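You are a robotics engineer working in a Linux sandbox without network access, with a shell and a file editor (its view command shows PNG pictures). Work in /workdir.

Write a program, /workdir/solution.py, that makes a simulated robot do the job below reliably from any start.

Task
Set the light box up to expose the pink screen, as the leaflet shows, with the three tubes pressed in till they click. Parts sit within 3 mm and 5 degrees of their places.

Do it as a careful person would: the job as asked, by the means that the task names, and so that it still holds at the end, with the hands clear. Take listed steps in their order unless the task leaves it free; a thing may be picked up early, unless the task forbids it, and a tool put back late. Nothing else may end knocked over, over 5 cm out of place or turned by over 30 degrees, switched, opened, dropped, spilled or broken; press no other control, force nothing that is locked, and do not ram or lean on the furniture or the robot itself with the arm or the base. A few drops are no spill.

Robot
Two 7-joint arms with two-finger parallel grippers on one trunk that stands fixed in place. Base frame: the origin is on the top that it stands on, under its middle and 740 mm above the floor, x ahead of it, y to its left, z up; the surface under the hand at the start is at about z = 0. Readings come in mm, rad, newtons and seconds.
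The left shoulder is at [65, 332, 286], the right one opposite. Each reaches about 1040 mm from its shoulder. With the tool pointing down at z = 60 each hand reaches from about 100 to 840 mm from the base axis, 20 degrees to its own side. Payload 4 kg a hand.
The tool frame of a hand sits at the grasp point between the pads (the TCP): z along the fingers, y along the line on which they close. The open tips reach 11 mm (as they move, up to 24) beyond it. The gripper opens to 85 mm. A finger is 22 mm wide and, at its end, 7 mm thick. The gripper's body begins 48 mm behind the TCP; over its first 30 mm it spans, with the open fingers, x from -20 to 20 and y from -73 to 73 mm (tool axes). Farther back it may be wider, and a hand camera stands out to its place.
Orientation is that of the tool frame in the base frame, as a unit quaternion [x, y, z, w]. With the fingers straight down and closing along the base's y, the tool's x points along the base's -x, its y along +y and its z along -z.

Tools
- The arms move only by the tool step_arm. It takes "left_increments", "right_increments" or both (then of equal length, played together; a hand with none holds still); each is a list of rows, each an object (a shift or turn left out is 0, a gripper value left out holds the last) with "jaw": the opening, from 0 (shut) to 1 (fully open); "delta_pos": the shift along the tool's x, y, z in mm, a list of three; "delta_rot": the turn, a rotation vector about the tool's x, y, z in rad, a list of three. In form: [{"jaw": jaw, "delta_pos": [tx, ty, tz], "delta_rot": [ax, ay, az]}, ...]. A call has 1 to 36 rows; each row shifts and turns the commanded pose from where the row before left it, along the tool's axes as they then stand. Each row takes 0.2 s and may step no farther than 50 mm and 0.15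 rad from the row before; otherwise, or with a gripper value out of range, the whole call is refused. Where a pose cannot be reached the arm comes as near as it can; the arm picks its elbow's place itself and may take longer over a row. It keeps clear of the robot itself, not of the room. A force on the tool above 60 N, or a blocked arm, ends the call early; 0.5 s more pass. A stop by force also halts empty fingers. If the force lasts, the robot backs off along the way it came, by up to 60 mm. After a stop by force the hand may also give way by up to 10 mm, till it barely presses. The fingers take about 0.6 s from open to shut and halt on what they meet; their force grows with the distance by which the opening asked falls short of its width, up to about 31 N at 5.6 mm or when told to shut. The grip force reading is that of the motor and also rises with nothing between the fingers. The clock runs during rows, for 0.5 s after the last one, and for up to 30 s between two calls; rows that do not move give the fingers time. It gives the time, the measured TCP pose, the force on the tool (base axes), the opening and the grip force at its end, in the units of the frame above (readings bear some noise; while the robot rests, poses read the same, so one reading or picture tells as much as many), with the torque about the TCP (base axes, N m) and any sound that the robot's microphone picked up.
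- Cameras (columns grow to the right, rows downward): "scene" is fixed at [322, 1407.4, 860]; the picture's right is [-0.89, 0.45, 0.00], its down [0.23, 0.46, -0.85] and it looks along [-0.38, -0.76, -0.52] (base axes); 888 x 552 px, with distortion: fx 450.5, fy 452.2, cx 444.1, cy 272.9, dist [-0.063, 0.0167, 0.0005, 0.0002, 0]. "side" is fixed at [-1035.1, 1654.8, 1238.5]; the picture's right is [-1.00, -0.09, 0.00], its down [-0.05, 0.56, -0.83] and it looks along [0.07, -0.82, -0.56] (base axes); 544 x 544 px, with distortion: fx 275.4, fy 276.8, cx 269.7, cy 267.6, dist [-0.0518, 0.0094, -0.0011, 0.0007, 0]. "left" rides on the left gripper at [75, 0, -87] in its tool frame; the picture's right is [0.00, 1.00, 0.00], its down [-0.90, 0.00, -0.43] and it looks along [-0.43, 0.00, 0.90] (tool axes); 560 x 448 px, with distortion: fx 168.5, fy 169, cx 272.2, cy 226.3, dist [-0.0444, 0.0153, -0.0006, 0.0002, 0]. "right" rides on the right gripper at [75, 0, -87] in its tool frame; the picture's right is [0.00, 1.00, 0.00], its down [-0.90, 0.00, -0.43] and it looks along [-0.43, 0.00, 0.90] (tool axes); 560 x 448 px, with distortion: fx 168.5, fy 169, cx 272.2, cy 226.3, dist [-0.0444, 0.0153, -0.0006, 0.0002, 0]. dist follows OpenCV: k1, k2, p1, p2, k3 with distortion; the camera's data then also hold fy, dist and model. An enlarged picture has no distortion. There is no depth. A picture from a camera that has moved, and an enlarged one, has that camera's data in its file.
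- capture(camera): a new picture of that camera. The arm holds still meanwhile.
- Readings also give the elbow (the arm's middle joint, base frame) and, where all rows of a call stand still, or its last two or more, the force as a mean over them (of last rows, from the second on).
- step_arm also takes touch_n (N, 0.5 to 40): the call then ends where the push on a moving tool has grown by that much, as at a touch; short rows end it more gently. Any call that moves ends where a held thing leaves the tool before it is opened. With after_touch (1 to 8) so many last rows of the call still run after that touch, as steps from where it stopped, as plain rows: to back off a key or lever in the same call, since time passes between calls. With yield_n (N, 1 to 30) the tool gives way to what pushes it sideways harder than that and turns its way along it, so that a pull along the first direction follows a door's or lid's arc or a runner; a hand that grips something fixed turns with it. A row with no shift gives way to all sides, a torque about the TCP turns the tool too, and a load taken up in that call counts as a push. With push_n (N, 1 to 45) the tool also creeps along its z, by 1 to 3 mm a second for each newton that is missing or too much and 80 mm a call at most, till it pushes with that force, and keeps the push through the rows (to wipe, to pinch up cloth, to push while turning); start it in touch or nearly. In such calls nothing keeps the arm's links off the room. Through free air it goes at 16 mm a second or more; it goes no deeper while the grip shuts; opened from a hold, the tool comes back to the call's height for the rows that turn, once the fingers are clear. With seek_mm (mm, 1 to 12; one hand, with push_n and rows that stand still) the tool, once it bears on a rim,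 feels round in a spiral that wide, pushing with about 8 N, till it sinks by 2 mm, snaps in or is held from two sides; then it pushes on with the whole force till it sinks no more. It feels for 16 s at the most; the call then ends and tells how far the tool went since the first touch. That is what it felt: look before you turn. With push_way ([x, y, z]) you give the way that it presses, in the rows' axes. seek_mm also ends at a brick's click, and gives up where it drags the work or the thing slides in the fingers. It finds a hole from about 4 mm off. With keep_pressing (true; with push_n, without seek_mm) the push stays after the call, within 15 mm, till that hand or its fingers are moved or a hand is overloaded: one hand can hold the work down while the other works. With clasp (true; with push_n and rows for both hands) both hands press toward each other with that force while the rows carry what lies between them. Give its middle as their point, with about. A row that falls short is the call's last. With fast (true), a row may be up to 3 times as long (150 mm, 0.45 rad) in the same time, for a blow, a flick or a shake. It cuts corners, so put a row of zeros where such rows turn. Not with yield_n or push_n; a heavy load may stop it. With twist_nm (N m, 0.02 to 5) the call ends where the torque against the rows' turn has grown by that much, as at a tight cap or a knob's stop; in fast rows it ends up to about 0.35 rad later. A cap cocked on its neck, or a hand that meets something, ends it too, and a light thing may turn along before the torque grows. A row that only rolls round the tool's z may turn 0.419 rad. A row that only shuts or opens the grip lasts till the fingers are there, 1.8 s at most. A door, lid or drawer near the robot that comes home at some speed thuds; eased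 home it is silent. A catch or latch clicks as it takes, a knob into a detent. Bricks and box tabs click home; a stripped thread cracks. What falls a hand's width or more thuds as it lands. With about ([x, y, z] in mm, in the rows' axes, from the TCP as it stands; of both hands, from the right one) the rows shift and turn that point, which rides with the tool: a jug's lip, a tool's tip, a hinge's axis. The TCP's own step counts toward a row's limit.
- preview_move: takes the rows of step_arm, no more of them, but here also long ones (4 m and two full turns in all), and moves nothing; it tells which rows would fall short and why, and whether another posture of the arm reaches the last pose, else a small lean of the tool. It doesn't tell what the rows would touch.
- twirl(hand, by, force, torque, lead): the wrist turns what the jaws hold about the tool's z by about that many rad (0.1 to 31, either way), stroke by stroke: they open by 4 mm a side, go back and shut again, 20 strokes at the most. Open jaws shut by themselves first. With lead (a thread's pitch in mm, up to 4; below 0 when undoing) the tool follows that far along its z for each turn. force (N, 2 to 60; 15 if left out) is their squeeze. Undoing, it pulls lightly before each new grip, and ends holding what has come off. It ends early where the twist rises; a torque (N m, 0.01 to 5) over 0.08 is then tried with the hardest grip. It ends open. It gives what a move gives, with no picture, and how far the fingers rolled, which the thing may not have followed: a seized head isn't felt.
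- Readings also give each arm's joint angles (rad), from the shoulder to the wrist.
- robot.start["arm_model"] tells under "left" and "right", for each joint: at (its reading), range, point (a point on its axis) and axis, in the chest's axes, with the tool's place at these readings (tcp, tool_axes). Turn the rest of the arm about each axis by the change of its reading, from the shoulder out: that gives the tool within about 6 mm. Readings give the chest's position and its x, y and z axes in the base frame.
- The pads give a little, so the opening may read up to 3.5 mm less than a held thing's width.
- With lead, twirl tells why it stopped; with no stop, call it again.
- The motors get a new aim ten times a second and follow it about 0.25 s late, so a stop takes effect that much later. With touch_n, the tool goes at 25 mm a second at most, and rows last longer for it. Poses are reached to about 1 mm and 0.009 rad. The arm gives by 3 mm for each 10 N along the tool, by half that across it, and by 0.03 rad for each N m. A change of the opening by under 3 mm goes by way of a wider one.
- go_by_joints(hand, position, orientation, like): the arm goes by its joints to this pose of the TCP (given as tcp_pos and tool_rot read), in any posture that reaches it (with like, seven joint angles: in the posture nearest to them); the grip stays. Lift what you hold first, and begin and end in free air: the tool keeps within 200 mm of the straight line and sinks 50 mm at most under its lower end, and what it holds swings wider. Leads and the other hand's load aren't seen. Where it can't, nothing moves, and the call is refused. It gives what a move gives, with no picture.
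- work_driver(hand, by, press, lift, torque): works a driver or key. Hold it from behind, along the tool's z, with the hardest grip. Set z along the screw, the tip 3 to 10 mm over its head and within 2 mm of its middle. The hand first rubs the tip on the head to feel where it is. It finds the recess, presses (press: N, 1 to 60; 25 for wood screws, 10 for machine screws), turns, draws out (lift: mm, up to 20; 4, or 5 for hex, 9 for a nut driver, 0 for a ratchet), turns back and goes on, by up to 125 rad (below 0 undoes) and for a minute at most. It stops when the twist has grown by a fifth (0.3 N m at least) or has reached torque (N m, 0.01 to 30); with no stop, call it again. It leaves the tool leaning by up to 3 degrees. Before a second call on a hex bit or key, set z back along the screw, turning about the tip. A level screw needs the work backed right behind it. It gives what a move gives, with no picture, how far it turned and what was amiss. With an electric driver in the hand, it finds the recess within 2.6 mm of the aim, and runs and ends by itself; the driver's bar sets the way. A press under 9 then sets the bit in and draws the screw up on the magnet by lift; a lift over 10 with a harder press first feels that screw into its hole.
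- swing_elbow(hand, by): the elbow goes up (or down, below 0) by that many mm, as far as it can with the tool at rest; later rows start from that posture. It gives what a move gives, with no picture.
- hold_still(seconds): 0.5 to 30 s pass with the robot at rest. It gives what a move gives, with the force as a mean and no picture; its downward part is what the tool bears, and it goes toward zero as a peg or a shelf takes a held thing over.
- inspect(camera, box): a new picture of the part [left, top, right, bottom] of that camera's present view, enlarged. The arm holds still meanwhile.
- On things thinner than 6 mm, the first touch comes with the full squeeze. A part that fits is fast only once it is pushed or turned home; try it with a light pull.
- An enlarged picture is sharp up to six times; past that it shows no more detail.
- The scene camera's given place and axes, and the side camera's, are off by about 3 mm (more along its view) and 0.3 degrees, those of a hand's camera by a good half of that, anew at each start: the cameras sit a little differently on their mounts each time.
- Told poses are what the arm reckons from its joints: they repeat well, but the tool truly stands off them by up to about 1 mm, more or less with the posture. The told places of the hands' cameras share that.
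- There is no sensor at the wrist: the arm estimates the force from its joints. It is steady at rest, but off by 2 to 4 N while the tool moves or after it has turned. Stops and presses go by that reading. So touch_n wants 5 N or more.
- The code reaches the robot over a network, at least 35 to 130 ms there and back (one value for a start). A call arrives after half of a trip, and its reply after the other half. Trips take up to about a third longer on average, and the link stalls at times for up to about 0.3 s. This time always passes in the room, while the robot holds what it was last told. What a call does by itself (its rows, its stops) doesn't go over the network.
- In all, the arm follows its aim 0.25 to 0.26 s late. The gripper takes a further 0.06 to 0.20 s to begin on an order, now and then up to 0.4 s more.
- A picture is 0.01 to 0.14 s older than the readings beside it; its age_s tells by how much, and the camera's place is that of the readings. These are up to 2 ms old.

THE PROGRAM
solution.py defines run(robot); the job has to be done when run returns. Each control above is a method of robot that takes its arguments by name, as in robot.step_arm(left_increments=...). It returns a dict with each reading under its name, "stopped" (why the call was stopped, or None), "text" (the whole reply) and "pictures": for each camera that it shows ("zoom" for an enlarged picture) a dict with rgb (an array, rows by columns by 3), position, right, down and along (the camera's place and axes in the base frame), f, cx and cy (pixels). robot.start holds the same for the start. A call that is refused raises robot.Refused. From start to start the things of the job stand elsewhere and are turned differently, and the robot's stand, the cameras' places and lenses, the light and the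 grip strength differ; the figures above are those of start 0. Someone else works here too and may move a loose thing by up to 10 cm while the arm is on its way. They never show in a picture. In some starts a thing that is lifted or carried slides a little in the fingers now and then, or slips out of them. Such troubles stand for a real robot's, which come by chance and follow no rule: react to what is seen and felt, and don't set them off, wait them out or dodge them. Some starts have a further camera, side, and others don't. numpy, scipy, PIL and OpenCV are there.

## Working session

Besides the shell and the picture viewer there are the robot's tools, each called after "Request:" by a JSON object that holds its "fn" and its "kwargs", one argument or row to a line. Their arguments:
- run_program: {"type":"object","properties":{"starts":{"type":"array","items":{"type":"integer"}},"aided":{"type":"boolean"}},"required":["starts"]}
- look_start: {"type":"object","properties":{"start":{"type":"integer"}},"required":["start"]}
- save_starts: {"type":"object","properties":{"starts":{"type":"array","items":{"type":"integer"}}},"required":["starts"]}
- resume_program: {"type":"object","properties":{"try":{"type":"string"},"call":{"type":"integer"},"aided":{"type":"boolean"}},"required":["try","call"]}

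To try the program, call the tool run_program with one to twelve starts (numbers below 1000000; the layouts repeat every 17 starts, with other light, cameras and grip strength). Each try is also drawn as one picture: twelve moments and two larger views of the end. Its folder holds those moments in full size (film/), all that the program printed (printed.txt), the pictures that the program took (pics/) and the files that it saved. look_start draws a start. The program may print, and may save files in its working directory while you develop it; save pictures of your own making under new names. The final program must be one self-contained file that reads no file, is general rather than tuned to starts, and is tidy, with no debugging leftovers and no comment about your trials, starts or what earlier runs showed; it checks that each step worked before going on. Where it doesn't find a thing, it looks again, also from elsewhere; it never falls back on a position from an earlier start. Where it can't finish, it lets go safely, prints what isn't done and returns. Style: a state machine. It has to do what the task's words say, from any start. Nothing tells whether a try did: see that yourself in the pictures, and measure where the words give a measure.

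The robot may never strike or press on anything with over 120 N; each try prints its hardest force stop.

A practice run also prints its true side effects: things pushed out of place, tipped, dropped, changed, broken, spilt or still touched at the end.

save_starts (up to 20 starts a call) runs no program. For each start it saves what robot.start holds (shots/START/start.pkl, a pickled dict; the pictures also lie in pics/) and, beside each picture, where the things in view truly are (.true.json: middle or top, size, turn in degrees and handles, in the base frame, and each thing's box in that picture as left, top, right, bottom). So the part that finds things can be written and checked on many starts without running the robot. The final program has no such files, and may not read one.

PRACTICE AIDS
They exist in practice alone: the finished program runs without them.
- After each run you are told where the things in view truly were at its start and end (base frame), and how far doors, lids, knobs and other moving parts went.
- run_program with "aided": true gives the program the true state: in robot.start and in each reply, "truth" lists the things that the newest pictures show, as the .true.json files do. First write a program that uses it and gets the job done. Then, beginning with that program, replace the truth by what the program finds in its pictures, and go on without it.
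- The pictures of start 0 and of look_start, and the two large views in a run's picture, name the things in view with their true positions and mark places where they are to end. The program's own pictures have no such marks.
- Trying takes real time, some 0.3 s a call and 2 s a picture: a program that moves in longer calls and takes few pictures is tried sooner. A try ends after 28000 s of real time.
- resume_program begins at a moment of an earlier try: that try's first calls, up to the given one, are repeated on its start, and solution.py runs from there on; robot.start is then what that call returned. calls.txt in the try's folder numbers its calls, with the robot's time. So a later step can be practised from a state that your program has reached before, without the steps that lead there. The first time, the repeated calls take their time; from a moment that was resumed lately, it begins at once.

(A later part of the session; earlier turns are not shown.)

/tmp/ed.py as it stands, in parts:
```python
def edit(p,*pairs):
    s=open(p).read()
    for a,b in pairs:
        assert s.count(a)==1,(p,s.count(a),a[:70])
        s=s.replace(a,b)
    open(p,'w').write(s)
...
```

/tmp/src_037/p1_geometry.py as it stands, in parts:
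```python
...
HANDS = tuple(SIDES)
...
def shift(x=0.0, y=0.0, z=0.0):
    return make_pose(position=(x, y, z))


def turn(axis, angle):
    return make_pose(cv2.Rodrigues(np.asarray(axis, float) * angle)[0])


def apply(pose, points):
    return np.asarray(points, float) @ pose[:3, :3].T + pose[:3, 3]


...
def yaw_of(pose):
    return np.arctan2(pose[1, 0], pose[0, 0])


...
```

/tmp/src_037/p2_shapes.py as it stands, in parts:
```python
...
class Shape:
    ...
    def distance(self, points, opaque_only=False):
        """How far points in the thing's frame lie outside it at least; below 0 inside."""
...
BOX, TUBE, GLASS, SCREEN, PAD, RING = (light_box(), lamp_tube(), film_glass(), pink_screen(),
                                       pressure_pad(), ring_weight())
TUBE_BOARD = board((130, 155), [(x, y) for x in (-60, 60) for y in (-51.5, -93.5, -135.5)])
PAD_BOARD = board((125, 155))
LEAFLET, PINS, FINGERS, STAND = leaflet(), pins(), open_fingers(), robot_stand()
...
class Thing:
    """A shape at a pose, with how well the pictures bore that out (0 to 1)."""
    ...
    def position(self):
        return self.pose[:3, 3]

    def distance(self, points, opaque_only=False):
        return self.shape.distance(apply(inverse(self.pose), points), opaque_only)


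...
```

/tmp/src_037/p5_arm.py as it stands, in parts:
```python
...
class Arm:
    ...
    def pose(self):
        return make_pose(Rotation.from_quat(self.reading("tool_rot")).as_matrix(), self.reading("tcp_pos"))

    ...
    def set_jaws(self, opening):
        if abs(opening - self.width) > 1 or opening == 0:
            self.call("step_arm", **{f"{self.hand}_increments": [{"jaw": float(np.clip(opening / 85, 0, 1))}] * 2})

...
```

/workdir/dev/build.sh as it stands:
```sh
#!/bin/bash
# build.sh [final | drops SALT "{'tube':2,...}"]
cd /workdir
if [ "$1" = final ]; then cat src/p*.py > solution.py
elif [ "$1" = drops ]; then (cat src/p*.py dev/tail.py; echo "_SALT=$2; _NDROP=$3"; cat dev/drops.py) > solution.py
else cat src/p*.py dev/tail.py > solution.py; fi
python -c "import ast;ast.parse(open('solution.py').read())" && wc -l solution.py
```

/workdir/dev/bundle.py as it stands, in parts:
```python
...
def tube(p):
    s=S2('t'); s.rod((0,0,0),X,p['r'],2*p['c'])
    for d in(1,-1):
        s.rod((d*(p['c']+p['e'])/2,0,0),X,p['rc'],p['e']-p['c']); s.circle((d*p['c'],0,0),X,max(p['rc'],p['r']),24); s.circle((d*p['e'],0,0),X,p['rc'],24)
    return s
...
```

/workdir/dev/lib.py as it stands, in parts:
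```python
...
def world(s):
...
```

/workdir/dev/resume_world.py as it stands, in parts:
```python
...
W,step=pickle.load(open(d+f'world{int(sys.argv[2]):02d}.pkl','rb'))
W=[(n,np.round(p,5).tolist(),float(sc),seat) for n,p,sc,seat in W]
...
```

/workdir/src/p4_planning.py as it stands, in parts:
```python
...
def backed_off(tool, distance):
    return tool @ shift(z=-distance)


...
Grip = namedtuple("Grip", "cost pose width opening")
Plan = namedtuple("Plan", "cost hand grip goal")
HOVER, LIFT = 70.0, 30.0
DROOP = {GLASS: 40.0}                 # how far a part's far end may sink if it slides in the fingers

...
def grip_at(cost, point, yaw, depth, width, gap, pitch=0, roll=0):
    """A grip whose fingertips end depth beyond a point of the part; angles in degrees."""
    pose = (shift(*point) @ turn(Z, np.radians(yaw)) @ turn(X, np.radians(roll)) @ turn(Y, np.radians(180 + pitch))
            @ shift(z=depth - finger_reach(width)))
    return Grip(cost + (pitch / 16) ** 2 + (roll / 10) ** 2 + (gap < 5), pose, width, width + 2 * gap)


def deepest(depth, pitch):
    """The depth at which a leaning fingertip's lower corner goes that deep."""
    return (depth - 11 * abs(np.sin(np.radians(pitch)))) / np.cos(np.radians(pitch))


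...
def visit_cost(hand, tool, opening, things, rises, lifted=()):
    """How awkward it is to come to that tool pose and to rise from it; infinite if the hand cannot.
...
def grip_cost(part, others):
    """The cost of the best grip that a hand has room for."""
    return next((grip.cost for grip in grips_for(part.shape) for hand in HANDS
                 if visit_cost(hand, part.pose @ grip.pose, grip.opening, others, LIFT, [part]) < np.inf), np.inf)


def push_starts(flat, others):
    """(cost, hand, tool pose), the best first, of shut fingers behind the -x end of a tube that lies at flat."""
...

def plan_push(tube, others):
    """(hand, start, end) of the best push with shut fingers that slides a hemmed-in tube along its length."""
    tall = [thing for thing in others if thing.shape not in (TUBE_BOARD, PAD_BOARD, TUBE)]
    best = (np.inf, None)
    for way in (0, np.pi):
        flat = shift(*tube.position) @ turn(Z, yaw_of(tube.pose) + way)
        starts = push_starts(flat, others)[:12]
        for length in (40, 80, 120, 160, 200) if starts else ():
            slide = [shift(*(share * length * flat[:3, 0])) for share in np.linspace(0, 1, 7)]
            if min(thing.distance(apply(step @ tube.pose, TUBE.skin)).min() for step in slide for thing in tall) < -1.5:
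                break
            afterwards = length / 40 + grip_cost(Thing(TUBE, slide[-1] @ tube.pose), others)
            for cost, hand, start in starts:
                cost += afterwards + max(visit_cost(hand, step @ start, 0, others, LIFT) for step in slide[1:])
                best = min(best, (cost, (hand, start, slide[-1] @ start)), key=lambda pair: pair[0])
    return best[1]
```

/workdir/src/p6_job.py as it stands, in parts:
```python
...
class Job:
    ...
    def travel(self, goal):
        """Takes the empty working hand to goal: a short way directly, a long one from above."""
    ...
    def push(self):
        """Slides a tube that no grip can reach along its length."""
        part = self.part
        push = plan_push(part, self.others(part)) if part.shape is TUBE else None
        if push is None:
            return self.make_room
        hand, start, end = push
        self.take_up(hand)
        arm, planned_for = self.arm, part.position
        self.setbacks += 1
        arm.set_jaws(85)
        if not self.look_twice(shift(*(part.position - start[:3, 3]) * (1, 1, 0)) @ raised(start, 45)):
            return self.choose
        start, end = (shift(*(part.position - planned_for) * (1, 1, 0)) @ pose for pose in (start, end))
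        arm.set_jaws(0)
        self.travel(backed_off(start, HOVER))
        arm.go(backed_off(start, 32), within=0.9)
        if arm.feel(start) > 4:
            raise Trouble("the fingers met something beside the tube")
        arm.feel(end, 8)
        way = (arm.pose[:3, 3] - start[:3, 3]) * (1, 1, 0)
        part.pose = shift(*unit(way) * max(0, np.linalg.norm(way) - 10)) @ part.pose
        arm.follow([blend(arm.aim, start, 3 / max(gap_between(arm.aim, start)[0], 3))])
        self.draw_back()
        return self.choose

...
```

Request:
{"fn": "run_program", "kwargs": {
  "starts": [1009,1011,1005,1013],
  "aided": true
}}

```text
start 1009: the program ran to its end; ended at 1368 s after 730 calls; force stops 0; side effects: none; picture: runs/037_start1009/film.png
truly, at the start (base frame, mm): framed film glass middle [432.0, 519.0, 17.0], turned 3.0 degrees; coated screen middle [387.0, -95.0, 21.0], turned 142.0 degrees; pressure pad middle [146.0, -75.0, 40.0], turned 117.0 degrees; ring weight middle [214.0, -235.0, 23.0], turned -142.0 degrees; ring weight middle [284.0, -254.0, 21.0], turned -117.0 degrees; lamp tube middle [189.0, 192.0, 8.0], turned 85.0 degrees; lamp tube middle [142.0, 535.0, 14.0], turned -44.0 degrees; lamp tube middle [485.0, 216.0, 8.0], turned -80.0 degrees; tube board middle [323.0, 488.0, 12.0], turned -96.0 degrees; light box middle [361.0, 165.0, 33.0], turned -90.0 degrees; blue t-shirt middle [380.0, 782.0, 36.0], its own corners (two of the hem, then the upper outer ends) [[301.0, 782.0, 2.0], [373.0, 793.0, 2.0], [428.0, 690.0, 1.0], [326.0, 865.0, 1.0]], the middle of its top edge [463.0, 769.0, 5.0], 19% lying open; light box leaflet middle [635.0, 184.0, 133.0], turned -91.0 degrees; pad board middle [343.0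, -125.0, 5.0], turned -93.0 degrees
truly, at the end (base frame, mm): framed film glass middle [361.0, 164.0, 60.0], turned -90.0 degrees; coated screen middle [361.0, 164.0, 69.0], turned 90.0 degrees; pressure pad middle [361.0, 165.0, 92.0], turned 90.0 degrees; ring weight middle [362.0, 203.0, 100.0], turned -53.0 degrees; ring weight middle [362.0, 126.0, 100.0], turned 6.0 degrees; lamp tube middle [361.0, 165.0, 30.0], turned 90.0 degrees; lamp tube middle [317.0, 165.0, 30.0], turned 90.0 degrees; lamp tube middle [405.0, 165.0, 30.0], turned 90.0 degrees; white tray middle [98.0, -530.0, 18.0], turned -90.0 degrees; tube board middle [323.0, 488.0, 12.0], turned -96.0 degrees; folded green shorts middle [367.0, -520.0, 24.0], turned -89.0 degrees; folded green shorts middle [359.0, -523.0, 8.0], turned -91.0 degrees
the tube is in place
carry: stopped in row 15 (left hand): the held thing left the tool; the commanded pose is now the measured one
the tube is in place
make_room: no way to get at the tube
grip: the fingers met something 10 mm before their place
the tube is in place
carry: FORCED DROP film glass out=45
carry: FORCED DROP film glass out=0
carry: FORCED DROP film glass out=-0
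the film glass is in place
the screen is in place
the pad is in place
the ring is in place
the ring is in place
the light box is set up

start 1011: the program ran to its end; ended at 1050 s after 605 calls; force stops 0; side effects: none; picture: runs/037_start1011/film.png
truly, at the start (base frame, mm): framed film glass middle [441.0, 358.0, 17.0], turned -91.0 degrees; coated screen middle [423.0, -180.0, 21.0], turned 14.0 degrees; pressure pad middle [173.0, -106.0, 41.0], turned 122.0 degrees; ring weight middle [241.0, -256.0, 23.0], turned -124.0 degrees; ring weight middle [467.0, -323.0, 23.0], turned 147.0 degrees; lamp tube middle [221.0, 125.0, 8.0], turned 89.0 degrees; lamp tube middle [166.0, 257.0, 8.0], turned 104.0 degrees; lamp tube middle [263.0, 289.0, 17.0], turned 96.0 degrees; tube board middle [376.0, 359.0, 12.0], turned -91.0 degrees; pad board middle [361.0, -217.0, 5.0], turned -88.0 degrees; light box middle [361.0, 65.0, 33.0], turned -90.0 degrees; light box leaflet middle [648.0, 70.0, 133.0], turned -90.0 degrees; yellow towel middle [618.0, -311.0, 26.0], its own corners [[628.0, -323.0, 3.0], [631.0, -422.0, 28.0], [616.0, -395.0, 52.0], [680.0, -198.0, 10.0]], 21% lying open
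truly, at the end (base frame, mm): framed film glass middle [361.0, 66.0, 60.0], turned -90.0 degrees; coated screen middle [361.0, 66.0, 69.0], turned 90.0 degrees; pressure pad middle [362.0, 66.0, 92.0], turned 90.0 degrees; ring weight middle [361.0, 28.0, 100.0], turned -34.0 degrees; ring weight middle [361.0, 104.0, 100.0], turned -123.0 degrees; lamp tube middle [317.0, 65.0, 30.0], turned 90.0 degrees; lamp tube middle [405.0, 65.0, 30.0], turned 90.0 degrees; lamp tube middle [361.0, 65.0, 30.0], turned 90.0 degrees; white tray middle [98.0, -630.0, 18.0], turned -90.0 degrees; folded blue t-shirt middle [130.0, 795.0, 31.0], turned -89.0 degrees; folded blue t-shirt middle [140.0, 799.0, 10.0], turned -91.0 degrees; folded green shorts middle [367.0, -620.0, 24.0], turned -89.0 degrees; folded green shorts middle [359.0, -623.0, 8.0], turned -91.0 degrees; blue t-shirt middle [380.0, 682.0, 36.0], its own corners (two of the hem, then the upper outer ends) [[301.0, 682.0, 2.0], [373.0, 693.0, 2.0], [428.0, 590.0, 1.0], [326.0, 765.0, 1.0]], the middle of its top edge [463.0, 669.0, 5.0], 19% lying open
the tube is in place
the tube is in place
the tube is in place
carry: FORCED DROP film glass out=44
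grip: stopped in row 9 (left hand): the held thing left the tool; the commanded pose is now the measured one
carry: FORCED DROP film glass out=-1
carry: FORCED DROP film glass out=-50
the film glass is in place
the screen is in place
the pad is in place
the ring is in place
the ring is in place
the light box is set up

start 1005: the program ran to its end; ended at 887 s after 551 calls; force stops 0; side effects: none; picture: runs/037_start1005/film.png
truly, at the start (base frame, mm): framed film glass middle [433.0, 153.0, 17.0], turned -91.0 degrees; coated screen middle [437.0, -420.0, 21.0], turned -90.0 degrees; pressure pad middle [154.0, -166.0, 34.0], turned 70.0 degrees; ring weight middle [248.0, -359.0, 23.0], turned 96.0 degrees; ring weight middle [199.0, -446.0, 21.0], turned -25.0 degrees; lamp tube middle [135.0, 157.0, 8.0], turned 142.0 degrees; lamp tube middle [179.0, -13.0, 8.0], turned -36.0 degrees; lamp tube middle [317.0, 155.0, 23.0], turned -91.0 degrees; light box leaflet middle [652.0, -129.0, 133.0], turned -90.0 degrees; pad board middle [362.0, -420.0, 5.0], turned -90.0 degrees; light box middle [361.0, -135.0, 33.0], turned -90.0 degrees; yellow towel middle [618.0, -511.0, 26.0], its own corners [[628.0, -523.0, 3.0], [631.0, -622.0, 28.0], [616.0, -595.0, 52.0], [680.0, -398.0, 10.0]], 21% lying open; tube board middle [368.0, 154.0, 12.0], turned -91.0 degrees
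truly, at the end (base frame, mm): framed film glass middle [361.0, -135.0, 60.0], turned -90.0 degrees; coated screen middle [361.0, -134.0, 69.0], turned 90.0 degrees; pressure pad middle [361.0, -135.0, 92.0], turned 90.0 degrees; ring weight middle [361.0, -97.0, 100.0], turned -178.0 degrees; ring weight middle [361.0, -173.0, 100.0], turned 67.0 degrees; lamp tube middle [361.0, -135.0, 30.0], turned -90.0 degrees; lamp tube middle [405.0, -135.0, 30.0], turned -90.0 degrees; folded blue t-shirt middle [130.0, 595.0, 31.0], turned -89.0 degrees; folded blue t-shirt middle [140.0, 599.0, 10.0], turned -91.0 degrees; blue t-shirt middle [380.0, 482.0, 36.0], its own corners (two of the hem, then the upper outer ends) [[301.0, 482.0, 2.0], [373.0, 493.0, 2.0], [428.0, 390.0, 1.0], [326.0, 565.0, 1.0]], the middle of its top edge [463.0, 469.0, 5.0], 19% lying open; white tray middle [98.0, -830.0, 18.0], turned -90.0 degrees
the tube is in place
the tube is in place
the tube is in place
carry: FORCED DROP film glass out=-5
carry: FORCED DROP film glass out=26
carry: FORCED DROP film glass out=-31
the film glass is in place
the screen is in place
the pad is in place
the ring is in place
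the ring is in place
the light box is set up

start 1013: the program ran to its end; ended at 1113 s after 599 calls; force stops 0; side effects: none; picture: runs/037_start1013/film.png
truly, at the start (base frame, mm): framed film glass middle [499.0, 480.0, 17.0], turned -179.0 degrees; coated screen middle [442.0, -161.0, 21.0], turned -95.0 degrees; pressure pad middle [238.0, -86.0, 43.0], turned 19.0 degrees; ring weight middle [182.0, 72.0, 14.0], turned -72.0 degrees; ring weight middle [48.0, -188.0, 14.0], turned 57.0 degrees; lamp tube middle [376.0, 308.0, 8.0], turned 179.0 degrees; lamp tube middle [269.0, 455.0, 23.0], turned -90.0 degrees; lamp tube middle [181.0, 463.0, 13.0], turned -58.0 degrees; light box middle [361.0, 165.0, 33.0], turned -90.0 degrees; tube board middle [362.0, 455.0, 12.0], turned -90.0 degrees; pad board middle [367.0, -154.0, 5.0], turned -95.0 degrees; light box leaflet middle [648.0, 170.0, 133.0], turned -90.0 degrees; blue t-shirt middle [380.0, 782.0, 36.0], its own corners (two of the hem, then the upper outer ends) [[301.0, 782.0, 2.0], [373.0, 793.0, 2.0], [428.0, 690.0, 1.0], [326.0, 865.0, 1.0]], the middle of its top edge [463.0, 769.0, 5.0], 19% lying open; yellow towel middle [618.0, -211.0, 26.0], its own corners [[628.0, -223.0, 3.0], [631.0, -322.0, 28.0], [616.0, -295.0, 52.0], [680.0, -98.0, 10.0]], 21% lying open
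truly, at the end (base frame, mm): framed film glass middle [360.0, 166.0, 60.0], turned -90.0 degrees; coated screen middle [361.0, 166.0, 69.0], turned 90.0 degrees; pressure pad middle [360.0, 166.0, 92.0], turned -90.0 degrees; ring weight middle [360.0, 127.0, 100.0], turned -158.0 degrees; ring weight middle [361.0, 203.0, 100.0], turned -33.0 degrees; lamp tube middle [317.0, 165.0, 30.0], turned -90.0 degrees; lamp tube middle [361.0, 165.0, 30.0], turned 90.0 degrees; lamp tube middle [405.0, 165.0, 30.0], turned 90.0 degrees; white tray middle [98.0, -530.0, 18.0], turned -90.0 degrees; folded green shorts middle [367.0, -520.0, 24.0], turned -89.0 degrees; folded green shorts middle [359.0, -523.0, 8.0], turned -91.0 degrees; tube board middle [362.0, 455.0, 12.0], turned -90.0 degrees
the tube is in place
the tube is in place
the tube is in place
carry: FORCED DROP film glass out=12
carry: FORCED DROP film glass out=26
carry: FORCED DROP film glass out=3
the film glass is in place
the screen is in place
the pad is in place
the ring is in place
the ring is in place
the light box is set up
```

```bash
cd /workdir; cp -r src /tmp/src_037; grep -n "TROUBLE\|TRUE\|BELIEF\|plan tube\|== push\|== make_room\|== put_down\|heard: thud" runs/037_start1009/log.txt | cut -c1-170 | head -30; grep -h "thud\|crack\|shatter" runs/037_*/log.txt | wc -l
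```

```text
21:   TRUE [([189.0, 192.0, 8.0], 85.0, 0), ([142.0, 535.0, 14.0], -44.0, 7), ([485.0, 216.0, 8.0], -80.0, 0)]
22:   BELIEF [([486.0, 216.0, 7.0], 100, 0, 0.68), ([189.0, 192.0, 8.0], 84, 0, 0.67), ([142.0, 534.0, 13.0], 137, 4, 0.6)]
24:   plan tube [188.9 191.9   7.7] yaw 84.4 tilt -0.3 sc 0.67 right cost 1.2 at [-0.   0.  -5.2] lean 0 open 31  [361.2 164.3  29.6]
76:   plan tube [142.4 534.5  13.4] yaw 136.7 tilt -4.1 sc 0.60 left cost 2.2 at [-0.6  0.  -3. ] lean 12 open 31  [404.8 165.   29.3]
87:   plan tube [ 75.1 579.7   7.9] yaw 131.7 tilt 0.3 sc 0.60 left cost 0.8 at [-0.6  0.  -3. ] lean 12 open 31  [404.8 165.   29.3]
103:!! TROUBLE stopped in row 15 (left hand): the held thing left the tool; the commanded pose is now the measured one
129:   TRUE [([361.0, 165.0, 30.0], 90.0, 11), ([152.0, 486.0, 8.0], -97.0, 121), ([485.0, 216.0, 8.0], -80.0, 0)]
130:   BELIEF [([486.0, 216.0, 8.0], 100, 0, 0.66), ([152.0, 486.0, 8.0], -97, 0, 0.64)]
132:   plan tube [485.9 215.8   7.8] yaw 99.8 tilt 0.4 sc 0.66 left cost 6.0 at [24.   0.6 -2.7] lean 12 open 22.0  [405.4 164.6  29.5]
178:   plan tube [151.6 486.3   7.6] yaw -97.2 tilt -0.2 sc 0.64 left cost 6.0 at [24.   0.6 -2.7] lean 12 open 22.0 staging [405.4 165.4  29.4]
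179:== push tube cpu 84
180:== make_room tube cpu 89
181:!! TROUBLE no way to get at the tube
205:   TRUE [([361.0, 165.0, 30.0], 90.0, 11), ([152.0, 486.0, 8.0], -97.0, 121), ([405.0, 165.0, 30.0], 90.0, 15)]
206:   BELIEF [([151.0, 487.0, 7.0], -97, 0, 0.57)]
208:   plan tube [151.3 486.9   7.4] yaw -97.0 tilt -0.1 sc 0.57 left cost 6.0 at [24.   0.6 -2.7] lean 12 open 22.0 staging [405.4 165.4  29.4]
209:== push tube cpu 109
226:   plan tube [143.2 415.8   7.8] yaw -97.2 tilt -0.1 sc 0.57 left cost 19.5 at [60.9  0.8  3.9] lean 40 open 31 staging [170.  165.6   8. ]
238:!! TROUBLE the fingers met something 10 mm before their place
263:   TRUE [([361.0, 165.0, 30.0], 90.0, 11), ([141.0, 410.0, 8.0], -97.0, 117), ([405.0, 165.0, 30.0], 90.0, 15)]
264:   BELIEF [([141.0, 410.0, 8.0], -97, 0, 0.61)]
266:   plan tube [141.4 410.4   7.5] yaw -97.0 tilt 0.2 sc 0.61 left cost 15.7 at [50.8  0.   1.5] lean 38 open 31 staging [200.  194.8   8. ]
285:== put_down tube cpu 151
296:   plan tube [199.6 194.5  11.2] yaw 89.7 tilt 0.6 sc 0.61 right cost 1.2 at [-0.   0.  -5.2] lean 0 open 31  [317.2 164.9  29.7]
380:!! TROUBLE FORCED DROP film glass out=45
405:   TRUE [([387.0, 355.0, 49.0], -83.0, 16)]
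406:   BELIEF [([387.0, 355.0, 49.0], -83, 16, 0.8)]
436:!! TROUBLE FORCED DROP film glass out=0
460:   TRUE [([380.0, 316.0, 57.0], -86.0, 19)]
461:   BELIEF [([380.0, 316.0, 56.0], -86, 20, 0.67)]
0
```

```bash
cd /workdir; python - <<'E'
import sys,re; sys.path.insert(0,'dev')
from ed import edit
s=open('src/p4_planning.py').read()
s=s[:s.index('def plan_push(tube, others):')]+'''def pushes_along(tube, flat, others):
    """Pushes with shut fingers that slide the tube along the x of flat."""
    tall = [thing for thing in others if thing.shape not in (TUBE_BOARD, PAD_BOARD, TUBE)]
    starts = push_starts(flat, others)[:12]
    for length in (40, 80, 120, 160, 200) if starts else ():
        slide = [shift(*(share * length * flat[:3, 0])) for share in np.linspace(0, 1, 7)]
        if min(thing.distance(apply(step @ tube.pose, TUBE.skin)).min() for step in slide for thing in tall) < -1.5:
            break
        afterwards = length / 40 + grip_cost(Thing(TUBE, slide[-1] @ tube.pose), others)
        for cost, hand, start in starts:
            cost += afterwards + max(visit_cost(hand, step @ start, 0, others, LIFT) for step in slide[1:])
            yield Push(cost, hand, 0, start, slide[-1] @ start)


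def pushes_aside(tube, flat, others):
    """Pushes that draw the tube along the y of flat, away from a low edge; open fingers keep it from rolling off."""
    moved = Thing(TUBE, shift(*14 * flat[:3, 1]) @ tube.pose)
    if min(thing.distance(apply(moved.pose, TUBE.skin)).min() for thing in others) < -2.5:
        return
    afterwards = 1 + grip_cost(moved, others)
    for hand, yaw, pitch, depth in itertools.product(HANDS, (0, 180), (0, 12, -12, 24, -24, 38, -38), (-3, -4.5)):
        grip = grip_at(-depth, (0, 0, 0), yaw, deepest(depth, pitch), 15, 8, pitch)
        ends = [shift(*length * flat[:3, 1]) @ flat @ grip.pose for length in (0, 22)]
        cost = afterwards + grip.cost + max(visit_cost(hand, pose, grip.opening, others, LIFT) for pose in ends)
        yield Push(cost, hand, grip.opening, *ends)


def plan_push(tube, others):
    """The best push that takes a hemmed-in tube to where it can be gripped, or None."""
    flats = [shift(*tube.position) @ turn(Z, yaw_of(tube.pose) + way) for way in (0, np.pi)]
    pushes = [push for flat in flats for kind in (pushes_along, pushes_aside) for push in kind(tube, flat, others)]
    return min((push for push in pushes if push.cost < np.inf), key=lambda push: push.cost, default=None)
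'''
open('src/p4_planning.py','w').write(s)
edit('src/p4_planning.py',('''Plan = namedtuple("Plan", "cost hand grip goal")
''','''Plan = namedtuple("Plan", "cost hand grip goal")
Push = namedtuple("Push", "cost hand opening start end")
'''))
edit('src/p6_job.py',
('''        """Slides a tube that no grip can reach along its length."""''','''        """Slides a tube that no grip can reach."""'''),
('''        hand, start, end = push
''','''        _, hand, opening, start, end = push
'''),
('''        arm.set_jaws(0)
        self.travel(backed_off(start, HOVER))''','''        arm.set_jaws(opening)
        self.travel(backed_off(start, HOVER))'''))
E
cat > /tmp/mc2.py <<'E'
import sys; sys.path.insert(0,'/workdir/dev')
from lib import *
from multiprocessing import Pool
import collections
def one(k):
    rng=np.random.default_rng(k); W=[t for t in world(k%17) if t.shape is not TUBE]
    if not any(t.shape is STAND for t in W): W.append(Thing(STAND,np.eye(4)))
    b=[t for t in W if t.shape is TUBE_BOARD][0]; gap=rng.uniform(0,10)
    if rng.random()<0.7: p=b.pose@shift(rng.uniform(-110,110),-155-8-gap,7.8)@turn(Z,rng.normal(0,.02))
    else: p=b.pose@shift(130+8+gap,rng.uniform(-130,0),7.8)@turn(Z,np.pi/2+rng.normal(0,.02))
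    t=Thing(TUBE,p)
    if min(o.distance(apply(p,TUBE.skin)).min() for o in W)<-1: return None
    g=grip_cost(t,W)
    if g<np.inf: return 'grip',None
    P=plan_push(t,W); flats=[shift(*t.position)@turn(Z,yaw_of(p)+w) for w in (0,np.pi)]
    old=min([q.cost for f in flats for q in pushes_along(t,f,W)]+[np.inf])
    return ('none' if P is None else 'aside' if P.opening else 'along')+(' (old none)' if old==np.inf else ''),(k%17,t.position[:2].round().tolist())
if __name__=='__main__':
    R=[r for r in Pool(4).map(one,range(102)) if r]; print(collections.Counter(r[0] for r in R)); print([r[1] for r in R if r[0].startswith('none')])
E
time OMP_NUM_THREADS=1 python /tmp/mc2.py; grep -n "== survey\|== push" -A1 runs/037_start1009/log.txt | cut -c1-60 | head -12; ls runs/037_start1009/world0[1-4].pkl
```

```text
Still running in the background as job /tmp/bash_jobs.1000/560f71e27ae2 (pid 10789).
```

```bash
cd /workdir; ls; cat /tmp/bash_jobs.1000/560f71e27ae2/stdout | tail -40; cat /tmp/bash_jobs.1000/560f71e27ae2/stderr | tail; cat /tmp/bash_jobs.1000/560f71e27ae2/rc
```

```text
dev
pics
runs
shots
solution.py
src
start0cat: /tmp/bash_jobs.1000/560f71e27ae2/rc: No such file or directory
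```

```bash
cd /workdir; diff -r /tmp/src_037 src; cat /tmp/mc2.py
```

```text
diff -r /tmp/src_037/p4_planning.py src/p4_planning.py
109a110
> Push = namedtuple("Push", "cost hand opening start end")
299,300c300,301
< def plan_push(tube, others):
<     """(hand, start, end) of the best push with shut fingers that slides a hemmed-in tube along its length."""
---
> def pushes_along(tube, flat, others):
>     """Pushes with shut fingers that slide the tube along the x of flat."""
302,314c303,331
<     best = (np.inf, None)
<     for way in (0, np.pi):
<         flat = shift(*tube.position) @ turn(Z, yaw_of(tube.pose) + way)
<         starts = push_starts(flat, others)[:12]
<         for length in (40, 80, 120, 160, 200) if starts else ():
<             slide = [shift(*(share * length * flat[:3, 0])) for share in np.linspace(0, 1, 7)]
<             if min(thing.distance(apply(step @ tube.pose, TUBE.skin)).min() for step in slide for thing in tall) < -1.5:
<                 break
<             afterwards = length / 40 + grip_cost(Thing(TUBE, slide[-1] @ tube.pose), others)
<             for cost, hand, start in starts:
<                 cost += afterwards + max(visit_cost(hand, step @ start, 0, others, LIFT) for step in slide[1:])
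<                 best = min(best, (cost, (hand, start, slide[-1] @ start)), key=lambda pair: pair[0])
<     return best[1]
---
>     starts = push_starts(flat, others)[:12]
>     for length in (40, 80, 120, 160, 200) if starts else ():
>         slide = [shift(*(share * length * flat[:3, 0])) for share in np.linspace(0, 1, 7)]
>         if min(thing.distance(apply(step @ tube.pose, TUBE.skin)).min() for step in slide for thing in tall) < -1.5:
>             break
>         afterwards = length / 40 + grip_cost(Thing(TUBE, slide[-1] @ tube.pose), others)
>         for cost, hand, start in starts:
>             cost += afterwards + max(visit_cost(hand, step @ start, 0, others, LIFT) for step in slide[1:])
>             yield Push(cost, hand, 0, start, slide[-1] @ start)
> 
> 
> def pushes_aside(tube, flat, others):
>     """Pushes that draw the tube along the y of flat, away from a low edge; open fingers keep it from rolling off."""
>     moved = Thing(TUBE, shift(*14 * flat[:3, 1]) @ tube.pose)
>     if min(thing.distance(apply(moved.pose, TUBE.skin)).min() for thing in others) < -2.5:
>         return
>     afterwards = 1 + grip_cost(moved, others)
>     for hand, yaw, pitch, depth in itertools.product(HANDS, (0, 180), (0, 12, -12, 24, -24, 38, -38), (-3, -4.5)):
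>         grip = grip_at(-depth, (0, 0, 0), yaw, deepest(depth, pitch), 15, 8, pitch)
>         ends = [shift(*length * flat[:3, 1]) @ flat @ grip.pose for length in (0, 22)]
>         cost = afterwards + grip.cost + max(visit_cost(hand, pose, grip.opening, others, LIFT) for pose in ends)
>         yield Push(cost, hand, grip.opening, *ends)
> 
> 
> def plan_push(tube, others):
>     """The best push that takes a hemmed-in tube to where it can be gripped, or None."""
>     flats = [shift(*tube.position) @ turn(Z, yaw_of(tube.pose) + way) for way in (0, np.pi)]
>     pushes = [push for flat in flats for kind in (pushes_along, pushes_aside) for push in kind(tube, flat, others)]
>     return min((push for push in pushes if push.cost < np.inf), key=lambda push: push.cost, default=None)
diff -r /tmp/src_037/p6_job.py src/p6_job.py
418c418
<         """Slides a tube that no grip can reach along its length."""
---
>         """Slides a tube that no grip can reach."""
423c423
<         hand, start, end = push
---
>         _, hand, opening, start, end = push
431c431
<         arm.set_jaws(0)
---
>         arm.set_jaws(opening)
import sys; sys.path.insert(0,'/workdir/dev')
from lib import *
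from multiprocessing import Pool
import collections
def one(k):
    rng=np.random.default_rng(k); W=[t for t in world(k%17) if t.shape is not TUBE]
    if not any(t.shape is STAND for t in W): W.append(Thing(STAND,np.eye(4)))
    b=[t for t in W if t.shape is TUBE_BOARD][0]; gap=rng.uniform(0,10)
    if rng.random()<0.7: p=b.pose@shift(rng.uniform(-110,110),-155-8-gap,7.8)@turn(Z,rng.normal(0,.02))
    else: p=b.pose@shift(130+8+gap,rng.uniform(-130,0),7.8)@turn(Z,np.pi/2+rng.normal(0,.02))
    t=Thing(TUBE,p)
    if min(o.distance(apply(p,TUBE.skin)).min() for o in W)<-1: return None
    g=grip_cost(t,W)
    if g<np.inf: return 'grip',None
    P=plan_push(t,W); flats=[shift(*t.position)@turn(Z,yaw_of(p)+w) for w in (0,np.pi)]
    old=min([q.cost for f in flats for q in pushes_along(t,f,W)]+[np.inf])
    return ('none' if P is None else 'aside' if P.opening else 'along')+(' (old none)' if old==np.inf else ''),(k%17,t.position[:2].round().tolist())
if __name__=='__main__':
    R=[r for r in Pool(4).map(one,range(102)) if r]; print(collections.Counter(r[0] for r in R)); print([r[1] for r in R if r[0].startswith('none')])
```

```bash
ps aux --sort=-%cpu | head -12; nproc; uptime; cd /workdir; sed -n 170,200p runs/037_start1009/log.txt | cut -c1-220
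```

```text
USER       PID %CPU %MEM    VSZ   RSS TTY      STAT START   TIME COMMAND
root         1  0.4  0.3  67712 14428 ?        S<Ll Dec22   2:54 /process_api --firecracker-init --addr 0.0.0.0:2024 --max-ws-buffer-size 32768 --block-local-connections --log-vsock-port 5002 --control-vsock-port 5001 --listen-vsock-port 2024 --tcp-readiness-only --auth-required
root     10370  0.2  0.0      0     0 ?        I    09:21   0:10 [kdamond.0]
root     10128  0.0  0.0      0     0 ?        I    08:56   0:01 [kworker/0:0-cgroup_pidlist_destroy]
root        43  0.0  0.0      0     0 ?        SN   Dec22   0:07 [khugepaged]
root     10597  0.0  0.0      0     0 ?        I    09:41   0:00 [kworker/1:1-cgroup_pidlist_destroy]
2
 10:26:28 up 11:30,  0 users,  load average: 2.42, 3.09, 1.95
== check tube cpu 81
  346.1 l step 4 [405.6, 142.4, 76.3] F[1.1, -1.7, -0.6] w24.4 G0 q3=0.8 q7=-1.4 e621 
  347.1 l step 2 [405.3, 141.9, 122.3] F[0.3, -0.7, -0.3] w24.4 G0 q3=0.8 q7=-1.5 e641 
  348.5 l step 2J [405.4, 141.9, 122.0] F[0.5, -0.7, 0.1] w85.2 G0 q3=0.8 q7=-1.5 e641 
   fit#54 measure_base v[41, 42] light box [361.2 164.8  -0.3] yaw -90.1 tilt 0.2 sc 0.79 d [ 0.6 -0.1  0.1] [-0. -0. -0.]
   fit#55 check v[41, 42] tube [405.1 164.6  28.8] yaw -89.8 tilt 0.6 sc 0.81 d [ 0.2 -0.  -0.9] [0.  0.  0.1]
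   misfit [0.8 0.7 0.6]
== choose tube cpu 81
   plan tube [151.6 486.3   7.6] yaw -97.2 tilt -0.2 sc 0.64 left cost 6.0 at [24.   0.6 -2.7] lean 12 open 22.0 staging [405.4 165.4  29.4]
== push tube cpu 84
== make_room tube cpu 89
!! TROUBLE no way to get at the tube
== recover tube cpu 89
  360.2 l step 4 [405.6, 141.8, 146.5] F[-1.9, -0.1, -1.3] w85.2 G0 q3=0.9 q7=-1.6 e650 
  361.2 l step 2 [406.6, 142.0, 192.7] F[2.6, 0.3, -2.6] w85.2 G0 q3=0.9 q7=-1.6 e665 
== survey tube cpu 89
  362.4 l step 3 [406.2, 142.1, 249.8] F[-1.4, 0.5, -0.8] w85.2 G0 q3=1.0 q7=-1.7 e678 
  365.6 l go_b 0 [420.2, -39.9, 289.8] F[-1.0, -1.5, 0.0] w85.2 G0 q3=0.0 q7=-2.4 e652 
  368.6 l go_b 0 [419.3, 160.2, 290.0] F[0.8, 0.3, 0.0] w85.2 G0 q3=0.0 q7=-2.0 e695 
  372.1 l go_b 0 [419.8, 360.7, 289.6] F[0.3, -0.5, -0.9] w85.2 G0 q3=0.1 q7=-1.5 e702 
  376.3 l go_b 0 [329.9, 70.1, 289.7] F[1.9, 1.8, -0.6] w85.2 G0 q3=-0.0 q7=-0.8 e700 
  384.7 l go_b 0 [80.0, 544.8, 339.7] F[2.1, 1.3, -1.0] w85.2 G0 q3=0.1 q7=1.5 e695 
  396.6 r go_b 0 [420.3, 40.5, 290.1] F[-0.1, -0.2, 1.2] w85.2 G0 q3=0.0 q7=-2.3 e652 
  399.6 r go_b 0 [420.0, -160.2, 290.0] F[0.8, -0.1, -1.2] w85.2 G0 q3=0.0 q7=-2.0 e695 
  403.1 r go_b 0 [419.6, -360.0, 289.9] F[1.3, 0.7, -0.8] w85.2 G0 q3=0.0 q7=-1.5 e702 
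  407.2 r go_b 0 [330.0, -69.7, 289.8] F[1.5, -0.9, 0.7] w85.2 G0 q3=-0.0 q7=-0.8 e699 
   search#56 light box v43-50:  [360.9 165.6  -0.1] yaw -90.0 tilt 0.3 sc 0.73
   search#57 leaflet v43-50:  [635.5 182.   -0. ] yaw -91.4 tilt 0.0 sc 0.52 |  [399.8 643.2  -0. ] yaw -86.5 tilt 0.0 sc 0.43
   search#58 film glass v43-50:  [432.1 518.7   8.5] yaw 2.8 tilt 0.0 sc 0.86
   search#59 screen v43-50:  [387.  -93.7   7.7] yaw 141.8 tilt 0.4 sc 0.79
   search#60 pad v43-50:  [145.9 -74.4   3.1] yaw 116.8 tilt 1.8 sc 0.56
```

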